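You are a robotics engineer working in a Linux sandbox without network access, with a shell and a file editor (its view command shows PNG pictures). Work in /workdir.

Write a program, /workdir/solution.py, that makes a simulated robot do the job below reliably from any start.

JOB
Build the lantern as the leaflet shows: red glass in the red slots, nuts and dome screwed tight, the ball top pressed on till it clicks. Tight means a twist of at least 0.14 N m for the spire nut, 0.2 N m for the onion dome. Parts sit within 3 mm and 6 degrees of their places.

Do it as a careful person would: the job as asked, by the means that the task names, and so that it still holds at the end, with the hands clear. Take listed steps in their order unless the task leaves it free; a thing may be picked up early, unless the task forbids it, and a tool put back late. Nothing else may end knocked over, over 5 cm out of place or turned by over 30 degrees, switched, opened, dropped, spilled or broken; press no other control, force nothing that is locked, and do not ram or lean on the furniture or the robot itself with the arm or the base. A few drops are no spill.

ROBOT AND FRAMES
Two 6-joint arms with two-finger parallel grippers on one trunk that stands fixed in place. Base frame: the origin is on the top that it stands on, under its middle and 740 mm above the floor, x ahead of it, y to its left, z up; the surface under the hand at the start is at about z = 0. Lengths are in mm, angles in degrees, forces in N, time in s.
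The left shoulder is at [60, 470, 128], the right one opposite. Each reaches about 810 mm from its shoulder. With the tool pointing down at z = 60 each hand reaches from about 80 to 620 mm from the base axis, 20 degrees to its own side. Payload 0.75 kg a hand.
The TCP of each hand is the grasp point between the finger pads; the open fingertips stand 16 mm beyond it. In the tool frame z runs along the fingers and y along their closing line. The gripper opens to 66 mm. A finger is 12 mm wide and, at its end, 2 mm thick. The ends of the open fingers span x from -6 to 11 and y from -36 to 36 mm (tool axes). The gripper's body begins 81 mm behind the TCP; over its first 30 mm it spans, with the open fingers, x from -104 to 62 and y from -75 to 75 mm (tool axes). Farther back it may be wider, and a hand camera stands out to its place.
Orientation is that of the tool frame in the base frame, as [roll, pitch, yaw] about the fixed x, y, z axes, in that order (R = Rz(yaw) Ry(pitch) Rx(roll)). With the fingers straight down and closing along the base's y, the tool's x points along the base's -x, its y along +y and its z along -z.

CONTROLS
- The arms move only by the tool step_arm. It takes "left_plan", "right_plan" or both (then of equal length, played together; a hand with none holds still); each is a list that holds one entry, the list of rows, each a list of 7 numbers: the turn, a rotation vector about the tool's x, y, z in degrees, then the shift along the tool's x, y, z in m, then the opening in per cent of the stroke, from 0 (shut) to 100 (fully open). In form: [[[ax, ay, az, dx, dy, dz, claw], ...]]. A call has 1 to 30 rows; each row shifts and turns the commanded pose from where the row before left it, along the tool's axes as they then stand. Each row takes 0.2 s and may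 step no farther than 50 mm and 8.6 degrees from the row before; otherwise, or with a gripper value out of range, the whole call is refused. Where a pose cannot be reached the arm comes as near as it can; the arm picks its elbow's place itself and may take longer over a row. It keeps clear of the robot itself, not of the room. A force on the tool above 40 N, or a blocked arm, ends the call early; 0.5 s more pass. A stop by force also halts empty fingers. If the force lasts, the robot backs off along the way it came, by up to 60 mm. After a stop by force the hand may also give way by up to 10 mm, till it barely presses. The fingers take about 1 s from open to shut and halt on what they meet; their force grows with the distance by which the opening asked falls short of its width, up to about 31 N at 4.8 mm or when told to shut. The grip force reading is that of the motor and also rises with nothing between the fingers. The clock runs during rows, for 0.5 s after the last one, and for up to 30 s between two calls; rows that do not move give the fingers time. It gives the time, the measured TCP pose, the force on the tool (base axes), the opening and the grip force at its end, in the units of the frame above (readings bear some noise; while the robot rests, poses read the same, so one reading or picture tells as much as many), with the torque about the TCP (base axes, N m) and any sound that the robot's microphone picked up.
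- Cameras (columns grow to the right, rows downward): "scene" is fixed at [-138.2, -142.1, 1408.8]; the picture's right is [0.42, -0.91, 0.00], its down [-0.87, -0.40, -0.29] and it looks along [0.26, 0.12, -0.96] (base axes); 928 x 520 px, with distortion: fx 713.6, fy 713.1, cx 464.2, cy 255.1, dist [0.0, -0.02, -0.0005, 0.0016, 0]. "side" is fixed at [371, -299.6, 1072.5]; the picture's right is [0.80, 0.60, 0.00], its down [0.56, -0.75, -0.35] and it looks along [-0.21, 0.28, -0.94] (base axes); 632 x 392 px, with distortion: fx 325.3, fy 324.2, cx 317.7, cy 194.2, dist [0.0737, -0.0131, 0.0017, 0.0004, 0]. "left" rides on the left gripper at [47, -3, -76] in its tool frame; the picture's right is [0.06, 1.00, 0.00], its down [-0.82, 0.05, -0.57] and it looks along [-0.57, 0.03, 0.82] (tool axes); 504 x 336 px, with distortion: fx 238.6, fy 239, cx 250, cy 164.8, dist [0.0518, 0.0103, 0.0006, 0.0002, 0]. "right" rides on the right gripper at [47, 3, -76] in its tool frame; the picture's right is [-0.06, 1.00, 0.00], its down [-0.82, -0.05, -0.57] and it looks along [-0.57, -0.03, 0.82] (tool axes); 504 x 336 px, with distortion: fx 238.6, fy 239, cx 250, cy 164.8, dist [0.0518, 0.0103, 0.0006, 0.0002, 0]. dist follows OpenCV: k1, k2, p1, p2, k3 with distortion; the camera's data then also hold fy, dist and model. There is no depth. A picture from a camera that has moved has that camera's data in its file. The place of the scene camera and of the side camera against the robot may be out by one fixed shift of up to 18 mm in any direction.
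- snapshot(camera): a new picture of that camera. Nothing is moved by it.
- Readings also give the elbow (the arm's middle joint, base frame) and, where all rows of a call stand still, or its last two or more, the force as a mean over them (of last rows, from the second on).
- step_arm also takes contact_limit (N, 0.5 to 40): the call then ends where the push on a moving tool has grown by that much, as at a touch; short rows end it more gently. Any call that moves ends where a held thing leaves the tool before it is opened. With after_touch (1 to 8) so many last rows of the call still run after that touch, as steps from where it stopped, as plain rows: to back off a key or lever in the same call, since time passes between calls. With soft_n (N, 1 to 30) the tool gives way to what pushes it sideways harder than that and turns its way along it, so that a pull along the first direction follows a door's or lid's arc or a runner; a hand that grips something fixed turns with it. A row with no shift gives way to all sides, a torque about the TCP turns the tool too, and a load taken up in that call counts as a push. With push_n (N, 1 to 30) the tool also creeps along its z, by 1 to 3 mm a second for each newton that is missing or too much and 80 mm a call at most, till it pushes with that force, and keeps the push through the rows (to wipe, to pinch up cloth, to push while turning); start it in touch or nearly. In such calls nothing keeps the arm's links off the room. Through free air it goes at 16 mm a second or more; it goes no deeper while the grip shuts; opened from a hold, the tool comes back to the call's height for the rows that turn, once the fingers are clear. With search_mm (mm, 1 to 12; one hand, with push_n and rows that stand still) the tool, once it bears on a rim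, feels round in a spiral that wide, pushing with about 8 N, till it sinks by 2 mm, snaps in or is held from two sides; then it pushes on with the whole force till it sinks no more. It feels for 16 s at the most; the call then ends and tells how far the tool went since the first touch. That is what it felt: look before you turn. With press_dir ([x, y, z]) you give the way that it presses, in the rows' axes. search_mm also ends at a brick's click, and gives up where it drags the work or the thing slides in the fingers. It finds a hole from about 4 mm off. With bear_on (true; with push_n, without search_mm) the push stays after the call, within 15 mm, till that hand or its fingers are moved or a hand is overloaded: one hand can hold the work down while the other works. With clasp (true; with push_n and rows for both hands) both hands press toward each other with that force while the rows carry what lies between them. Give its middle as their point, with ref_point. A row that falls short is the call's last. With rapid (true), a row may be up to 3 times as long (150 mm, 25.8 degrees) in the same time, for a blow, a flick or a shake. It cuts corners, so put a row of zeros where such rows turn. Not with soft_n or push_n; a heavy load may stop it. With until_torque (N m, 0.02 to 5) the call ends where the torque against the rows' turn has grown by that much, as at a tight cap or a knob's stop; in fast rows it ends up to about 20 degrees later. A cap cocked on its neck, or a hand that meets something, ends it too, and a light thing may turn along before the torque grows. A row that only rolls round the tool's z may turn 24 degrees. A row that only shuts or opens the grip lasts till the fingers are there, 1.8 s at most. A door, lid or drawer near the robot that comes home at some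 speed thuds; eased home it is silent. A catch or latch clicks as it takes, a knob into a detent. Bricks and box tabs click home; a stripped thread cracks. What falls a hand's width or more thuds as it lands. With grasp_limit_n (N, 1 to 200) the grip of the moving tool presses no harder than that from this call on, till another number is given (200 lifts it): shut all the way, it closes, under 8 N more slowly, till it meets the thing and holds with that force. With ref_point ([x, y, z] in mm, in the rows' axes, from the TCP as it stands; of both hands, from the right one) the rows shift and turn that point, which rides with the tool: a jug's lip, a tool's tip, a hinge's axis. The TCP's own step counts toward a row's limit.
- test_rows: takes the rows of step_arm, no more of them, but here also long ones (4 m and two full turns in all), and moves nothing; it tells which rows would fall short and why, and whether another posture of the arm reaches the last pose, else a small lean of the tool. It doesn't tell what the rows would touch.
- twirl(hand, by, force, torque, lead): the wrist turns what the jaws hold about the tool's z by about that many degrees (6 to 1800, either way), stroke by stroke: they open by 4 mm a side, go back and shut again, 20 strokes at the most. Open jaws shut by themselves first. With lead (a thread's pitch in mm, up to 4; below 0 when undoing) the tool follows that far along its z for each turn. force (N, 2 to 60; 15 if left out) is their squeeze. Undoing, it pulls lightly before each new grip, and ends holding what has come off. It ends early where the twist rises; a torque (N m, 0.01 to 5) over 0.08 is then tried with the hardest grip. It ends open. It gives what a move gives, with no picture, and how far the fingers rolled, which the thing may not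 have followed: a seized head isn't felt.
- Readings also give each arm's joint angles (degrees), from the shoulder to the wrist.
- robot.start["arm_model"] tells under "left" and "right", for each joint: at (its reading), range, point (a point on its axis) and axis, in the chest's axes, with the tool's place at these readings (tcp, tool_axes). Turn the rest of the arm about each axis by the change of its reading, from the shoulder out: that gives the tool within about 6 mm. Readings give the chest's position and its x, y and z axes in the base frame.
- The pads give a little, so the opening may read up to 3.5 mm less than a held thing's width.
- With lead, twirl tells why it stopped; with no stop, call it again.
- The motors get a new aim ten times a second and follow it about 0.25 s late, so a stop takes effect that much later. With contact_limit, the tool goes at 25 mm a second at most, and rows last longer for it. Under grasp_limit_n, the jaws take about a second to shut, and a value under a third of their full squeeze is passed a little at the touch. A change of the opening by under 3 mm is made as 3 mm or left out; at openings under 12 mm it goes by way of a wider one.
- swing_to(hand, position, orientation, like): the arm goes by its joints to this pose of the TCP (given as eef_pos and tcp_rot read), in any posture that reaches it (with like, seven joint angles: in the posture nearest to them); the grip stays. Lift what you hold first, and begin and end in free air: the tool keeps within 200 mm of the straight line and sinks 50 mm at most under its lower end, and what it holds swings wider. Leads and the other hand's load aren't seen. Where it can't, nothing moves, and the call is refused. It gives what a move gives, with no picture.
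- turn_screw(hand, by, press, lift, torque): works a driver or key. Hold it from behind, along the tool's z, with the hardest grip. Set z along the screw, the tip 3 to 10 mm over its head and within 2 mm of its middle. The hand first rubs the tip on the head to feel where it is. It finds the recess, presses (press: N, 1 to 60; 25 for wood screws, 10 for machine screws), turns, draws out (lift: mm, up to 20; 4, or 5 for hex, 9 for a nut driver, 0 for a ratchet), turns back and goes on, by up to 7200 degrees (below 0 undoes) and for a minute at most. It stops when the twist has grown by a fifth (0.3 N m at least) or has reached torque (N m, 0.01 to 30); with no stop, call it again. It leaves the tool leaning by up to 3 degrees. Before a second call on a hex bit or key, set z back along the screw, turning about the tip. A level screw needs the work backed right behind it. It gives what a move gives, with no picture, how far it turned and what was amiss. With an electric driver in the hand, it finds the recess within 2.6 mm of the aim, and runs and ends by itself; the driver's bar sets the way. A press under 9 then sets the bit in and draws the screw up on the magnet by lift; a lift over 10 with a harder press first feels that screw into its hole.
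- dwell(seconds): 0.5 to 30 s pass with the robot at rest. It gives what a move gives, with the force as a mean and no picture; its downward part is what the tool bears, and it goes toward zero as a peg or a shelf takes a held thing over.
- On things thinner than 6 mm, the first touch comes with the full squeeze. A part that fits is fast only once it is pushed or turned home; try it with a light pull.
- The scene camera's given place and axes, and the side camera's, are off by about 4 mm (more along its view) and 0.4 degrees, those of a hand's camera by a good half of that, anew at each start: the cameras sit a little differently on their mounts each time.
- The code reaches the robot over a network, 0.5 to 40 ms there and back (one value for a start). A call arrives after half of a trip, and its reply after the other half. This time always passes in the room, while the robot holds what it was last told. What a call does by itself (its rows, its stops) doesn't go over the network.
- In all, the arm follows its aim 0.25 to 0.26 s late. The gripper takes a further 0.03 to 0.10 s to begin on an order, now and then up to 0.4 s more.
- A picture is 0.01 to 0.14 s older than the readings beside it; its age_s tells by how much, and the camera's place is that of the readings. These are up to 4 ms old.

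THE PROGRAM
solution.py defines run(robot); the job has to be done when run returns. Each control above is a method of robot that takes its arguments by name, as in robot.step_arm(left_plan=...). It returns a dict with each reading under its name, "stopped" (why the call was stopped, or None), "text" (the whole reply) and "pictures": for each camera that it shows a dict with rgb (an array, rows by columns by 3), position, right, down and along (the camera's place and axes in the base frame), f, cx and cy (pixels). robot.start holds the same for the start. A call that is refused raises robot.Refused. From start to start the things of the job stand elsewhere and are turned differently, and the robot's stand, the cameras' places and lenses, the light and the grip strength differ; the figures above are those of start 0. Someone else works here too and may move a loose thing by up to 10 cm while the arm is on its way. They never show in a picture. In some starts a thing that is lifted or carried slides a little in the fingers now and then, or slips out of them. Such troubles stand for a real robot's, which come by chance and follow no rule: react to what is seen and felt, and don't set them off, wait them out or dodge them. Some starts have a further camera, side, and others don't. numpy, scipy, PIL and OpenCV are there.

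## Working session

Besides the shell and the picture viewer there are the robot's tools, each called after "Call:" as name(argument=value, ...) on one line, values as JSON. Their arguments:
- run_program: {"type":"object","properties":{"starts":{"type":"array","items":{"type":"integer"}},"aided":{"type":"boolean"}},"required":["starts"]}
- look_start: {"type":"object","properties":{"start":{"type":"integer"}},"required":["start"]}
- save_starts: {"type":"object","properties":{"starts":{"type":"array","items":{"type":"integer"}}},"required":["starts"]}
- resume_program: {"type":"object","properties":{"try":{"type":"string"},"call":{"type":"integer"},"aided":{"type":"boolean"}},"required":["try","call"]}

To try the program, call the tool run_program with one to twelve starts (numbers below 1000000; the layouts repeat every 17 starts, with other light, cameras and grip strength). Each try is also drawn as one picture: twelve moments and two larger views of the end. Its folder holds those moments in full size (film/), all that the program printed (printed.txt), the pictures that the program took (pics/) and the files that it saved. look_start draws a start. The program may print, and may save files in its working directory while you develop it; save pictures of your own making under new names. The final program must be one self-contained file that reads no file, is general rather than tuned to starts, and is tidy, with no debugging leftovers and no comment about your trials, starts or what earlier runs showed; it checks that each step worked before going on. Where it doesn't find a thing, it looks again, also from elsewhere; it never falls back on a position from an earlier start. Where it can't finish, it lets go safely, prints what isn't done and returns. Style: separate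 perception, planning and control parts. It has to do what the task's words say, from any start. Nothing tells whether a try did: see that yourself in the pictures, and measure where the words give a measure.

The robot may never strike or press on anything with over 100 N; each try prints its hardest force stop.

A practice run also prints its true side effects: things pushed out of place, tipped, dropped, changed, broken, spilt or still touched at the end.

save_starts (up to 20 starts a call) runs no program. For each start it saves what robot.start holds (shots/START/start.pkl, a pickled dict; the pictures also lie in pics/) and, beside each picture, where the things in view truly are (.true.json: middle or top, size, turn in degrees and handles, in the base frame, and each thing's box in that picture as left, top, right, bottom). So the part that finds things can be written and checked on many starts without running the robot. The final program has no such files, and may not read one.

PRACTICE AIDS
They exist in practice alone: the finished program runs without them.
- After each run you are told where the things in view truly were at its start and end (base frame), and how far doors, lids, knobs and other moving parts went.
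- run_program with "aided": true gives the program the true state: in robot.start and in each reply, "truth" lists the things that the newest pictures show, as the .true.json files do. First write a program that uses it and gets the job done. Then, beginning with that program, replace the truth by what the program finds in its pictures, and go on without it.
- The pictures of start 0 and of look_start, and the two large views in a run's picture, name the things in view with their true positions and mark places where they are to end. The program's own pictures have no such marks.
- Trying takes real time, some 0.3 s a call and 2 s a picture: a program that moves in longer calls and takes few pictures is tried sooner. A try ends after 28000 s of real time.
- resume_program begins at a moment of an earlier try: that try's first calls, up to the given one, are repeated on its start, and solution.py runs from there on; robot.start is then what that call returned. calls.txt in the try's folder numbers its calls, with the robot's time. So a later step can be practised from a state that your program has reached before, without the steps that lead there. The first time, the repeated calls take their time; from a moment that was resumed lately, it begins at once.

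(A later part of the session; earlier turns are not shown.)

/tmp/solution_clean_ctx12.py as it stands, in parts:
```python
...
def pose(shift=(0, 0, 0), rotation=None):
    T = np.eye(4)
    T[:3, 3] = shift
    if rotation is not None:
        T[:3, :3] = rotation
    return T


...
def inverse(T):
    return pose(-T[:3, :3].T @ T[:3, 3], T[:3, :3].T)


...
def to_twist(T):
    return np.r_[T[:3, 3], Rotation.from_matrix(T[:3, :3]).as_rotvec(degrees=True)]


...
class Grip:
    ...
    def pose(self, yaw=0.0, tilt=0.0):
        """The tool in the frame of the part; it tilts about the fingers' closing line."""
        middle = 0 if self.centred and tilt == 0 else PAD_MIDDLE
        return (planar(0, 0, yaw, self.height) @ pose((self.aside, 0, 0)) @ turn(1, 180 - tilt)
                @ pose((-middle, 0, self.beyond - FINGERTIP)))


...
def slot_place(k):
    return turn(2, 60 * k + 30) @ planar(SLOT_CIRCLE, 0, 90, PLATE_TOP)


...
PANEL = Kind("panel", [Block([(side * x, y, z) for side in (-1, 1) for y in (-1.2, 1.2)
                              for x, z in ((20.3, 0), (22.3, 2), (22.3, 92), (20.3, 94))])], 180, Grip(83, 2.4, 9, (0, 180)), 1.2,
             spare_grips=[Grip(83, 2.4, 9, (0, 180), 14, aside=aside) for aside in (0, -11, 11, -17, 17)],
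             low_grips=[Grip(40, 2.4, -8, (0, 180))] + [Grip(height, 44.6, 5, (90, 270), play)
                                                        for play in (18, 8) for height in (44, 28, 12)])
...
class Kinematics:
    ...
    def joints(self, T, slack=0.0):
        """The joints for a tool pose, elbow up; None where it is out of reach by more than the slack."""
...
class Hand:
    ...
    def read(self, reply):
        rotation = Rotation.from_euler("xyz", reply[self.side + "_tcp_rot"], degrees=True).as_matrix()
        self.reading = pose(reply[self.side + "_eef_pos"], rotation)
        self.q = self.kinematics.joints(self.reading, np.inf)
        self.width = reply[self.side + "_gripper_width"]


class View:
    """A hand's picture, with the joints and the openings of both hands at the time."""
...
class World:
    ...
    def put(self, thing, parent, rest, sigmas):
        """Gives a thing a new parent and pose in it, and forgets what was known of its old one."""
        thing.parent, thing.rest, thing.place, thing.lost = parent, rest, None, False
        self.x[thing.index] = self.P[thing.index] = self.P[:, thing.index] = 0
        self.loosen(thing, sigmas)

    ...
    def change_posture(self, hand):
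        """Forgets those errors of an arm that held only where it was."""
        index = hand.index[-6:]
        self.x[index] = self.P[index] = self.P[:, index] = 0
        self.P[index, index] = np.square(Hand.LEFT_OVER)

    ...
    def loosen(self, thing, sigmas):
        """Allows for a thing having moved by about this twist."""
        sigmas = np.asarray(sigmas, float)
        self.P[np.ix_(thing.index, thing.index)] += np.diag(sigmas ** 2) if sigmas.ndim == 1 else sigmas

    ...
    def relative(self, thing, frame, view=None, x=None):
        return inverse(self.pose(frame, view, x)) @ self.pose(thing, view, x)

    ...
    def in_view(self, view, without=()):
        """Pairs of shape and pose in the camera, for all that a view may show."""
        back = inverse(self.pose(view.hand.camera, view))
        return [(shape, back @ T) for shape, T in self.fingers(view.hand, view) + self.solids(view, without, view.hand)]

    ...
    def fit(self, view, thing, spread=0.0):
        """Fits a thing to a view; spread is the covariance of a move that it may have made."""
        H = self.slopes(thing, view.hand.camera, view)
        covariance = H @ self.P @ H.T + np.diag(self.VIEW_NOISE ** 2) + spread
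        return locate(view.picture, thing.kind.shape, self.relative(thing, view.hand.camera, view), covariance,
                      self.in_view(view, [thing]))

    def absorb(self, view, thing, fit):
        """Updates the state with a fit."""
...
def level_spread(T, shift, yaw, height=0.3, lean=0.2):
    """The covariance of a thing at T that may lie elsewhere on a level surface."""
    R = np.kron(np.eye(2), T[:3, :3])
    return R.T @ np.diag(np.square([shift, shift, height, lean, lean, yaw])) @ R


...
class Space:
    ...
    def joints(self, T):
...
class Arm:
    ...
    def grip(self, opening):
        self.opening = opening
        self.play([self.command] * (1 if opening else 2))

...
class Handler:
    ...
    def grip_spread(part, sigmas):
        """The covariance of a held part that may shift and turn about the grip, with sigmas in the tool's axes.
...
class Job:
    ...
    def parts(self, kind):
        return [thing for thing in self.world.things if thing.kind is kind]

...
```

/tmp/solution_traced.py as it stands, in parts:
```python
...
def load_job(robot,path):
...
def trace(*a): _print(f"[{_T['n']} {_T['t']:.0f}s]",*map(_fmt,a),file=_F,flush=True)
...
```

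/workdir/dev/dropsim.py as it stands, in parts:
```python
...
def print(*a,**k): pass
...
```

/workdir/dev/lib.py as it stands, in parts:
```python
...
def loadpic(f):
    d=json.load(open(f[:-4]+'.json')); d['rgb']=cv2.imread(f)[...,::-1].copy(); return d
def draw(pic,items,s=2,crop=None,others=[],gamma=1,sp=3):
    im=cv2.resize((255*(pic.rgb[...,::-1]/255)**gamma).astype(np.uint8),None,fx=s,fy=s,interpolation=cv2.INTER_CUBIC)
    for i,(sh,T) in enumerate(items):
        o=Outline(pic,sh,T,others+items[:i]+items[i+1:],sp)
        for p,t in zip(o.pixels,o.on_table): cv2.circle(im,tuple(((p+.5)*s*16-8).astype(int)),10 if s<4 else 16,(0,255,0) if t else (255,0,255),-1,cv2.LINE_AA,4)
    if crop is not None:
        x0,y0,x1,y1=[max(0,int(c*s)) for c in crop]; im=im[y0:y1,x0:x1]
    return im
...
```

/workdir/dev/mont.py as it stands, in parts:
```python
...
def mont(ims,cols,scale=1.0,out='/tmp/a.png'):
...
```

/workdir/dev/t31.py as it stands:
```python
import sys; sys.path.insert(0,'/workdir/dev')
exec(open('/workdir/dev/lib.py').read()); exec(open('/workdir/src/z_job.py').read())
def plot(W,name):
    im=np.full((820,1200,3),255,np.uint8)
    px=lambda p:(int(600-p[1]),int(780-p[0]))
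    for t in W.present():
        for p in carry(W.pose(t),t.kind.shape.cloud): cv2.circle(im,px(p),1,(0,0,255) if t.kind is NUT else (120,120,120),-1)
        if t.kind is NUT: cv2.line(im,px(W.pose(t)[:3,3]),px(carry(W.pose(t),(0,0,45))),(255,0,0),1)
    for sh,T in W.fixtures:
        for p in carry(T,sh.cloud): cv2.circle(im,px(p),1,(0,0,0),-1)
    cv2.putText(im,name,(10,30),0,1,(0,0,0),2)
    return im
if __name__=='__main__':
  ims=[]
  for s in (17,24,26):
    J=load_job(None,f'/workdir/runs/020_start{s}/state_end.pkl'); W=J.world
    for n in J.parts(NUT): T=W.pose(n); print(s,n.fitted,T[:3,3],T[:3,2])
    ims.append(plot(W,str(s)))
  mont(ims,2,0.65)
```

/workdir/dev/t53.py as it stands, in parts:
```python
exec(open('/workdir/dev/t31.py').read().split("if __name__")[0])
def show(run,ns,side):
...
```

```bash
cd /workdir; export OMP_NUM_THREADS=1 OPENBLAS_NUM_THREADS=1; cat > dev/t54.py <<'E'
exec(open('/workdir/dev/t31.py').read().split("\nif __name__")[0])
J=load_job(None,'/workdir/runs/029_start44/state_done9.pkl'); W=J.world; L=J.lookout; H=W.hands['left']
def view(n,width):
    d=loadpic(f'/workdir/runs/028_start44/pics/{n}_left.png'); H.width=width
    v=View(W.hands.values(),H,d); H.q=v.joints[H]; return v
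base=J.base; W.loosen(base,level_spread(W.pose(base),6,2,0,0))
part=[p for p in J.red_panels if not p.fitted][0]
for p in J.parts(PANEL):
    if not p.fitted: p.lost=True
v=view(381,24); W.change_posture(H); f=W.fit(v,base); print(f.match,f.cost); W.absorb(v,base,f)
slots=[slot_place(k) for k in range(6)]
v=view(396,1.5); W.change_posture(H)
W.put(part,H,inverse(PANEL.grip.pose(0,10)),np.zeros(6)); part.grip=PANEL.grip
if abs(W.pose(part)[2,2])<0.98: W.put(part,H,inverse(PANEL.grip.pose(0,-10)),np.zeros(6))
print(W.pose(part))
W.loosen(part,J.handler.grip_spread(part,(2,0.5,2,1.5,3,0.8)))
ims=[]
for n in (396,399):
    v=view(n,1.5)
    for t in (base,part):
        f=W.fit(v,t); print(n,t.kind.name,f.match,f.count,f.cost); W.absorb(v,t,f)
    R=W.relative(part,base); S=min(slots,key=lambda S:np.linalg.norm(S[:2,3]-R[:2,3])); print('in slot frame',to_twist(inverse(S)@R),(inverse(S)@R)[:3,3], 'x',W.x[part.index])
    ims.append(draw(v.picture,[(t.kind.shape,W.relative(t,H.camera,v)) for t in (base,part)],4,(150,0,350,200),others=W.in_view(v,[base,part])))
v=view(412,14.4); f=W.fit(v,base,level_spread(W.pose(base),2,1,0,0)); print(f.match,f.cost); W.loosen(base,level_spread(W.pose(base),2,1,0,0)); W.absorb(v,base,f)
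W.put(part,base,S,(1,1,1.5,.7,.7,.5)); f=W.fit(v,part); print('tight',f.match,f.count,f.cost,to_twist(inverse(W.relative(part,H.camera,v))@f.T))
ims.append(draw(v.picture,[(PANEL.shape,f.T)],4,(150,0,350,200),others=W.in_view(v,[part])))
f=W.fit(v,part,np.diag([2,6,1,5,2,10])**2); print('wide',f.match,f.count,f.cost,to_twist(inverse(W.relative(part,H.camera,v))@f.T))
ims.append(draw(v.picture,[(PANEL.shape,f.T)],4,(150,0,350,200),others=W.in_view(v,[part])))
mont(ims,2,0.8)
E
python3 dev/t54.py
```

```text
0.7138213563374121 0.23103449484767594
[[ -0.03   1.    -0.   329.64]
 [ -1.    -0.03  -0.01 -18.75]
 [ -0.01  -0.     1.    37.2 ]
 [  0.     0.     0.     1.  ]]
396 base 0.6287455517323765 302 2.6868618039562984
396 panel 0.5112917616149923 71 35.72430779802945
in slot frame [  5.37 -15.85  19.02  -3.26   2.76 179.83] [  5.37 -15.85  19.02] x [-5.4   4.4  -1.79  1.68  1.77 -0.14]
399 base 0.7091725818527898 290 4.663341768714665
399 panel 0.4845904318023903 61 2.147634128582067
in slot frame [  -1.08   -9.33   21.55   -2.92   -2.61 -178.97] [-1.08 -9.33 21.55] x [-4.98  4.59 -1.76  1.67  1.64  0.14]
0.5731231738635854 2.2726339817369743
tight 0.39502696656785985 72 14.73300353819074 [-1.65  2.61  2.27  0.77 -0.79 -0.76]
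wide 0.543854507999852 74 1.8066575093489006 [ 0.1   7.32  0.08  2.67  0.07 -2.8 ]
```

View /tmp/a.png

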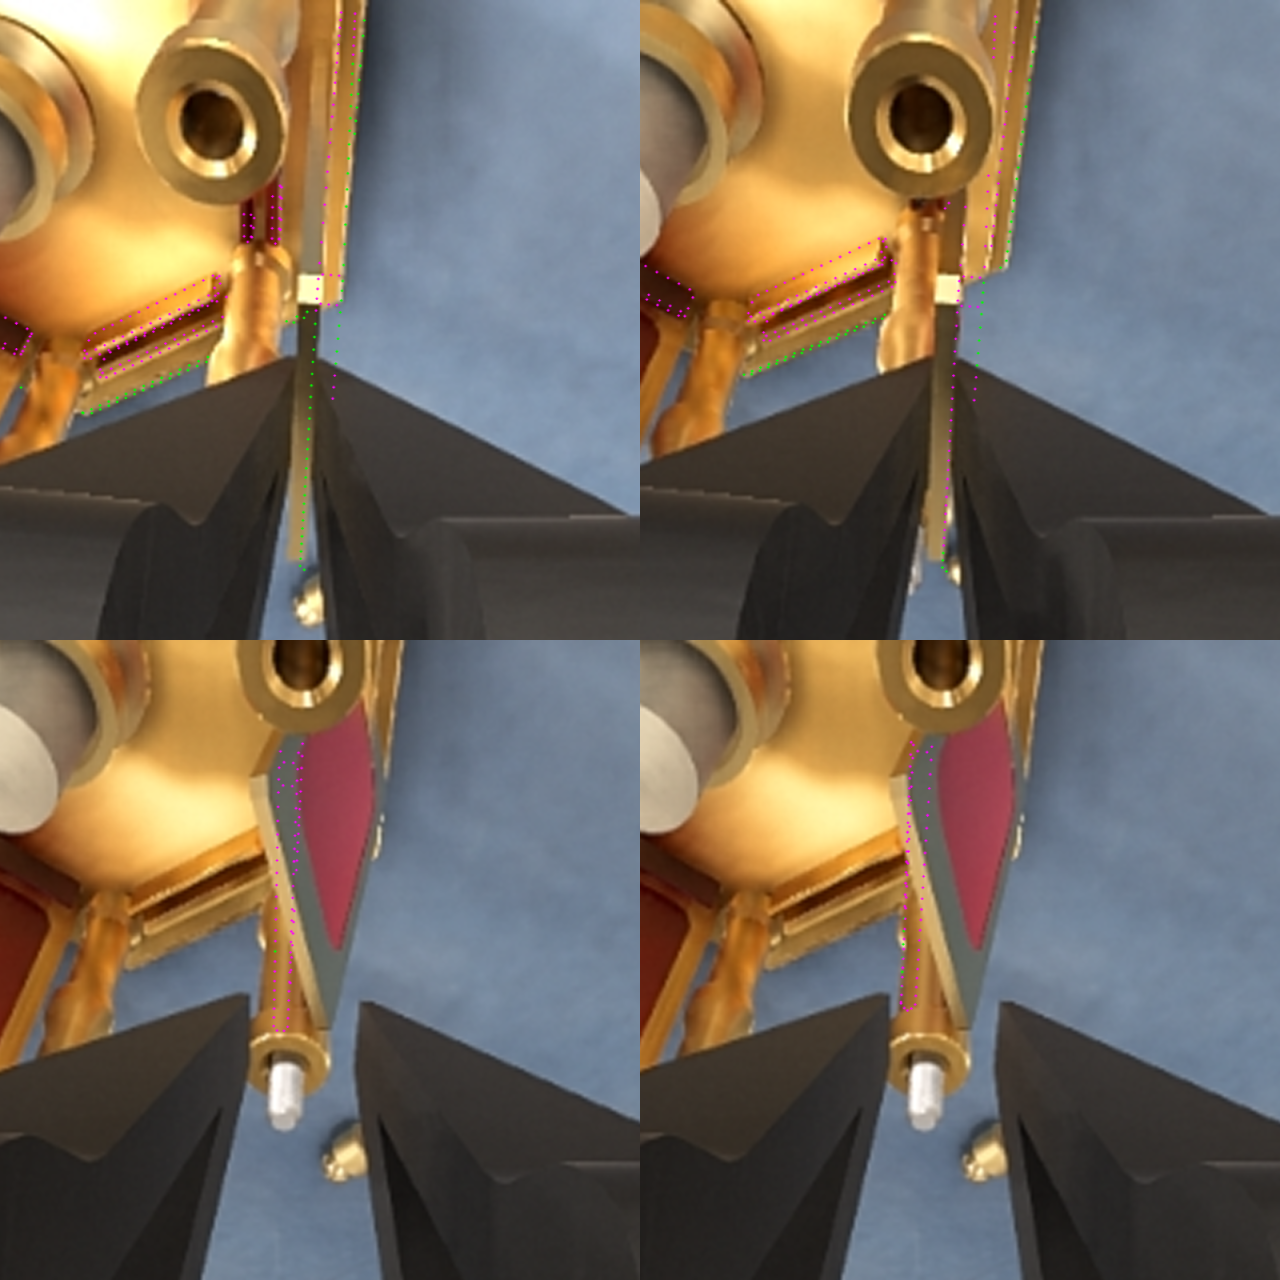

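```bash
cd /workdir; cat > dev/t55.py <<'E'
import glob,re,numpy as np,collections
rows=[]
for r in sorted(glob.glob('runs/025_*')+glob.glob('runs/029_*')+glob.glob('runs/020_*')):
    kind=None; st=[]; cur=None
    for l in open(r+'/trace.txt'):
        if '] move ' in l: kind=l.split()[3]
        if kind!='panel': continue
        nums=lambda s:[float(x) for x in re.findall(r'-?\d+\.?\d*',s)]
        if '] held' in l: st=[]
        if '] settle' in l: st.append(nums(l.split('settle')[1]))
        if '] sink' in l:
            v=nums(l.split('sink')[1])
            if v[0]==4: cur=dict(run=r[5:],n=l.split()[0],st=st,s=[v]); rows.append(cur)
            elif cur: cur['s'].append(v)
print(len(rows),collections.Counter(len(c['st']) for c in rows))
lat=lambda v:np.hypot(v[2],v[3])
for c in rows:
    s=c['s']; e=c['st'][-1]
    if (s[0][1]>6 and s[-1][1]<5) or np.hypot(e[1],e[2])>1.2 or max(map(lat,s))>2.6:
        print(c['run'],c['n'],len(c['st']),'last',e[1:4],'|',' '.join(f"{v[0]:.0f}->{v[1]:.1f}({lat(v):.1f})" for v in s))
print('first sink',np.histogram([c['s'][0][1] for c in rows],[-5,3,4,5,6,7,8.5,10,12,20]))
E
python3 dev/t55.py
```

```text
266 Counter({9: 58, 13: 48, 10: 33, 11: 24, 8: 18, 4: 14, 5: 13, 12: 12, 6: 11, 7: 10, 3: 9, 17: 7, 14: 6, 24: 1, 26: 1, 15: 1})
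020_start17 [356 8 last [-1.62, -0.07, 4.05] | 4->12.9(2.2)
020_start17 [367 6 last [-2.82, 1.26, -0.87] | 4->12.2(1.5)
020_start17 [376 12 last [-0.35, 1.12, -0.59] | 4->6.5(2.4) 0->2.7(2.3) -2->-0.1(1.6)
020_start17 [458 6 last [3.28, -3.83, 7.79] | 4->12.9(2.4)
020_start17 [528 13 last [1.71, -1.57, 0.91] | 4->3.8(2.0) -2->1.5(2.3)
020_start17 [556 8 last [0.93, -0.56, 1.27] | 4->11.8(2.8)
020_start17 [568 7 last [-0.83, 1.95, 0.93] | 4->10.3(2.4)
020_start17 [580 8 last [0.33, 0.97, -1.21] | 4->10.7(3.4)
020_start17 [592 7 last [0.52, 0.99, 0.31] | 4->7.6(1.3) 0->3.0(1.2) -2->-0.6(0.6)
020_start18 [396 10 last [-1.04, -0.71, 0.03] | 4->5.7(0.5) -2->-0.7(0.1)
020_start18 [449 9 last [-1.56, 1.31, -5.6] | 4->4.8(0.4) -2->-0.2(0.5)
020_start18 [478 13 last [-0.3, 1.46, -4.71] | 4->6.1(0.9) 0->2.4(1.2) -2->1.3(1.4)
020_start18 [505 11 last [0.25, 0.24, 0.17] | 4->7.9(0.1) 0->1.7(0.5) -2->1.7(0.6)
020_start18 [532 10 last [-0.8, 1.92, -0.93] | 4->4.8(0.2) -2->-0.6(0.1)
020_start18 [585 8 last [-0.2, 1.25, -5.05] | 4->8.7(0.3)
020_start19 [334 8 last [0.88, 1.04, 0.05] | 4->11.2(3.3)
020_start19 [347 13 last [0.04, 0.47, -2.22] | 4->7.8(0.7) 0->3.0(1.2) -2->1.4(1.5)
020_start19 [377 13 last [1.09, -0.4, -0.14] | 4->6.0(0.7) 0->2.4(1.4) -2->0.8(1.2)
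020_start19 [428 10 last [-0.12, 1.7, 0.13] | 4->5.5(1.0) -2->1.4(2.0)
020_start19 [453 9 last [1.0, 0.69, -0.37] | 4->4.4(1.4) -2->-0.5(0.9)
020_start22 [336 5 last [-1.12, 0.9, -1.63] | 4->10.1(1.1)
020_start22 [399 10 last [1.32, 0.83, -0.27] | 4->4.2(0.1) -2->-0.7(0.9)
020_start22 [523 5 last [-0.09, 0.26, -0.47] | 4->6.2(0.7) 0->3.4(0.6) -2->1.6(0.6)
020_start23 [413 9 last [1.25, 0.41, 1.52] | 4->5.8(0.9) -2->2.1(1.2)
020_start23 [468 13 last [0.29, 0.78, -0.63] | 4->8.2(1.4) 0->2.2(1.6) -2->1.7(1.8)
020_start24 [402 17 last [-0.04, 1.43, 0.17] | 4->3.5(1.0) -2->0.7(0.5)
020_start24 [486 7 last [-2.51, -0.63, 0.1] | 4->2.0(1.5) -2->0.0(2.7)
020_start25 [380 13 last [0.07, -0.71, -0.01] | 4->6.1(0.7) 0->2.9(0.6) -2->1.1(0.8)
020_start25 [409 13 last [1.37, -0.14, 1.2] | 4->2.7(0.7) -2->0.5(1.2)
020_start25 [530 5 last [0.44, 0.11, -0.26] | 4->6.1(1.6) 0->0.4(2.0) -2->0.2(1.3)
020_start26 [384 13 last [0.89, -1.96, 0.06] | 4->4.7(0.8) -2->3.7(1.7)
020_start26 [436 9 last [1.65, -0.09, -1.26] | 4->6.3(0.6) 0->3.2(0.8) -2->3.1(1.2)
020_start27 [390 4 last [-0.01, -0.42, -0.69] | 4->4.5(1.2) -2->4.0(3.5) -2->4.0(2.9)
020_start27 [420 6 last [1.86, 0.04, 1.13] | 4->13.1(1.5)
020_start27 [432 12 last [0.92, -0.01, 0.15] | 4->6.1(1.3) 0->1.3(1.7) -2->-1.2(1.6)
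020_start28 [380 13 last [1.51, 0.8, -0.45] | 4->4.3(1.2) -2->-1.2(1.0)
020_start28 [457 13 last [-0.89, 1.66, -3.14] | 4->4.9(0.4) -2->0.7(0.3)
020_start28 [486 13 last [0.42, 0.38, 0.6] | 4->7.7(1.1) 0->2.2(1.6) -2->-0.8(0.4)
020_start29 [326 10 last [-0.94, 1.11, -1.9] | 4->0.7(0.9) -2->-0.6(1.0)
020_start29 [355 13 last [1.76, 0.47, 0.44] | 4->6.3(0.5) 0->0.4(0.6) -2->0.2(0.8)
020_start29 [408 9 last [-0.33, 0.24, 0.21] | 4->7.3(0.6) 0->3.8(1.0) -2->1.8(1.2)
020_start30 [320 6 last [-2.39, -1.0, -0.03] | 4->11.7(2.8)
020_start30 [333 14 last [0.07, -0.47, -1.59] | 4->7.1(0.1) 0->4.0(0.4) -2->0.2(1.4)
020_start30 [360 9 last [-0.55, -0.8, -0.01] | 4->6.3(1.1) 0->3.0(1.1) -2->0.2(1.1)
020_start30 [389 13 last [1.98, 0.22, -0.2] | 4->6.2(0.4) 0->1.7(0.2) -2->0.2(0.2)
025_start31 [408 11 last [-1.16, 0.61, -0.58] | 4->6.9(0.7) 0->1.4(0.4) -2->0.7(0.4)
025_start31 [531 13 last [1.38, -0.37, 0.37] | 4->4.4(0.7) -2->-0.4(0.6)
025_start32 [356 12 last [0.42, -0.2, 0.99] | 4->6.2(0.5) 0->5.4(0.3) -2->2.6(0.7)
025_start32 [385 13 last [1.01, -0.59, 0.63] | 4->6.5(2.0) 0->2.8(1.9) -2->0.6(2.1)
025_start32 [486 9 last [1.19, -0.55, 1.07] | 4->4.7(0.9) -2->-1.1(1.1)
025_start33 [373 9 last [-0.66, -0.99, 0.9] | 4->7.2(1.0) 0->5.5(1.3) -2->1.8(1.5)
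025_start33 [398 4 last [2.63, -1.14, 2.59] | 4->11.4(2.1)
025_start33 [411 8 last [-0.08, -0.65, 1.43] | 4->11.9(2.6)
025_start34 [420 11 last [0.63, 0.11, 0.62] | 4->6.4(1.1) 0->1.5(0.7) -2->0.2(1.3)
025_start34 [472 7 last [1.32, -0.93, 2.04] | 4->9.9(1.7)
025_start35 [365 9 last [-0.83, -1.07, 0.21] | 4->6.8(1.2) 0->4.4(0.7) -2->2.6(1.0)
025_start35 [391 9 last [1.53, 0.48, 0.89] | 4->4.9(0.4) -2->0.6(0.9)
025_start35 [416 9 last [-0.15, -1.31, 0.51] | 4->3.9(0.1) -2->0.1(0.7)
025_start35 [523 13 last [-0.08, 0.48, -6.13] | 4->6.1(0.3) 0->4.4(0.6) -2->1.4(0.7)
025_start35 [552 8 last [-1.18, -0.3, 1.2] | 4->10.0(1.9)
025_start36 [394 10 last [0.75, -0.39, 0.81] | 4->7.1(0.8) 0->1.5(0.4) -2->0.0(0.9)
025_start36 [468 10 last [1.31, 0.11, 0.29] | 4->4.3(0.4) -2->0.5(0.3)
025_start36 [531 8 last [0.96, 0.78, -2.52] | 4->9.0(1.4)
025_start37 [363 5 last [-2.06, -1.15, 0.67] | 4->9.2(0.3)
025_start37 [506 10 last [1.05, 0.37, -0.48] | 4->7.6(1.3) 0->1.6(0.9) -2->0.5(1.1)
025_start37 [532 4 last [0.38, 0.44, -1.17] | 4->8.1(0.6) 0->-0.6(0.9) -2->-0.7(0.8)
025_start38 [394 24 last [0.23, 0.06, -2.18] | 4->6.3(0.9) 0->3.3(0.9) -2->1.4(0.9)
025_start38 [467 12 last [1.59, 0.08, 0.21] | 4->4.2(0.6) -2->0.8(0.4)
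025_start38 [491 11 last [-0.62, 1.1, -0.9] | 4->5.2(1.4) -2->-0.9(1.8)
025_start38 [528 9 last [0.09, 0.27, 0.46] | 4->6.8(1.7) 0->2.8(1.2) -2->0.6(0.9)
025_start38 [554 9 last [0.51, 0.3, -0.04] | 4->6.5(0.8) 0->3.6(1.0) -2->0.2(1.0)
025_start39 [380 12 last [0.49, -0.26, 0.82] | 4->6.8(0.6) 0->4.1(0.7) -2->2.4(0.7)
025_start40 [357 9 last [0.36, -0.44, -1.88] | 4->6.1(0.6) 0->2.0(0.8) -2->0.7(0.3)
025_start40 [383 5 last [0.47, -0.81, 1.76] | 4->12.2(3.8)
025_start41 [403 9 last [-0.56, 0.91, -1.83] | 4->7.2(1.6) 0->4.4(1.4) -2->-0.3(2.2)
025_start41 [428 4 last [-2.15, -1.72, 1.57] | 4->10.9(3.0)
025_start41 [437 4 last [-1.38, 0.05, -1.65] | 4->11.0(2.6)
025_start41 [498 5 last [0.45, -1.87, 2.7] | 4->10.8(1.9)
025_start41 [520 10 last [-0.16, 1.76, 0.56] | 4->4.3(0.5) -2->-0.7(1.7)
025_start43 [423 14 last [1.02, -1.04, 0.52] | 4->6.0(2.1) -2->-0.0(2.2)
025_start43 [586 8 last [-6.06, 2.94, 0.87] | 4->7.6(5.0) 0->7.6(7.7)
029_start42 [346 13 last [-0.46, 0.54, -1.74] | 4->6.6(0.2) 0->2.1(0.1) -2->0.8(0.6)
029_start42 [373 9 last [0.52, 0.46, 0.77] | 4->7.5(0.6) 0->2.9(1.1) -2->0.6(1.0)
029_start42 [399 9 last [1.3, 0.28, -0.85] | 4->4.3(0.3) -2->1.3(1.3)
029_start42 [467 12 last [1.02, -0.68, 2.42] | 4->6.6(0.3) 0->3.3(0.5) -2->3.2(1.0)
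029_start44 [356 9 last [0.83, 0.34, -1.86] | 4->6.9(1.0) 0->4.0(1.1) -2->-0.6(1.4)
029_start44 [513 13 last [0.55, -0.06, -0.36] | 4->7.1(0.2) 0->3.0(0.2) -2->-0.6(0.8)
029_start46 [411 9 last [-1.35, 0.28, -0.2] | 4->6.8(0.4) 0->1.6(1.4) -2->-0.4(0.9)
029_start46 [440 11 last [1.08, -1.03, 0.17] | 4->4.9(0.4) -2->0.8(1.5)
029_start47 [364 17 last [0.12, -0.46, 0.27] | 4->7.4(0.8) 0->4.7(0.4) -2->0.5(0.7)
029_start47 [475 9 last [-0.7, 1.63, -2.11] | 4->6.4(0.9) 0->2.8(0.6) -2->0.7(0.8)
029_start48 [448 10 last [-0.37, -0.39, 0.23] | 4->5.0(1.1) -2->2.8(2.6)
029_start48 [473 4 last [1.79, -0.04, 0.35] | 4->14.3(3.8)
029_start48 [482 4 last [-0.96, -1.08, 2.09] | 4->13.1(3.9)
029_start48 [492 11 last [1.3, 0.48, -0.05] | 4->4.9(0.7) -2->0.1(1.3)
029_start48 [522 8 last [-1.23, -0.59, 2.14] | 4->8.9(1.1)
029_start48 [588 4 last [2.29, -0.82, 1.88] | 4->10.9(2.4)
029_start48 [597 4 last [-0.79, -1.58, 1.23] | 4->12.1(1.7)
029_start49 [356 9 last [0.52, 0.26, -1.2] | 4->7.3(0.4) 0->3.7(0.6) -2->1.8(0.5)
029_start49 [386 13 last [0.83, -0.77, 0.35] | 4->6.2(0.7) 0->3.2(0.6) -2->1.4(0.4)
029_start49 [413 10 last [1.66, 0.57, -0.18] | 4->5.0(0.3) -2->0.7(1.0)
029_start49 [481 13 last [0.61, -0.08, 2.0] | 4->6.4(0.8) 0->2.8(1.2) -2->0.8(0.9)
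029_start49 [510 11 last [0.45, -0.76, 0.69] | 4->7.0(1.2) 0->6.0(1.8) -2->2.8(1.6)
029_start49 [536 3 last [0.06, 0.42, -0.83] | 4->6.2(0.1) 0->2.3(0.3) -2->0.4(0.4)
029_start50 [364 13 last [0.17, 0.47, -2.05] | 4->6.5(0.5) 0->3.8(0.6) -2->3.2(0.3)
029_start50 [390 9 last [-0.78, -0.53, 0.39] | 4->6.1(1.3) 0->3.7(1.5) -2->2.6(1.9)
029_start50 [416 4 last [-0.23, -0.28, 1.77] | 4->12.5(4.9)
029_start50 [440 8 last [1.13, -0.56, 0.66] | 4->18.3(2.3)
029_start50 [448 4 last [1.76, -0.11, 1.24] | 4->6.8(2.2) 0->6.7(3.3)
029_start50 [462 8 last [0.13, 0.05, 0.57] | 4->15.9(2.6)
029_start50 [473 7 last [-0.59, -0.22, 1.03] | 4->15.2(3.1)
029_start50 [483 15 last [1.02, -0.45, 1.2] | 4->6.3(0.5) 0->2.9(0.6) -2->1.5(0.9)
029_start50 [549 11 last [-0.39, 0.29, 0.84] | 4->6.4(0.6) 0->1.8(0.6) -2->-0.2(0.7)
029_start51 [527 8 last [-2.72, -1.92, 1.38] | 4->7.9(0.1) 0->6.1(0.7)
first sink (array([25, 38, 61, 47, 37, 19,  9, 15, 15]), array([-5. ,  3. ,  4. ,  5. ,  6. ,  7. ,  8.5, 10. , 12. , 20. ]))
```

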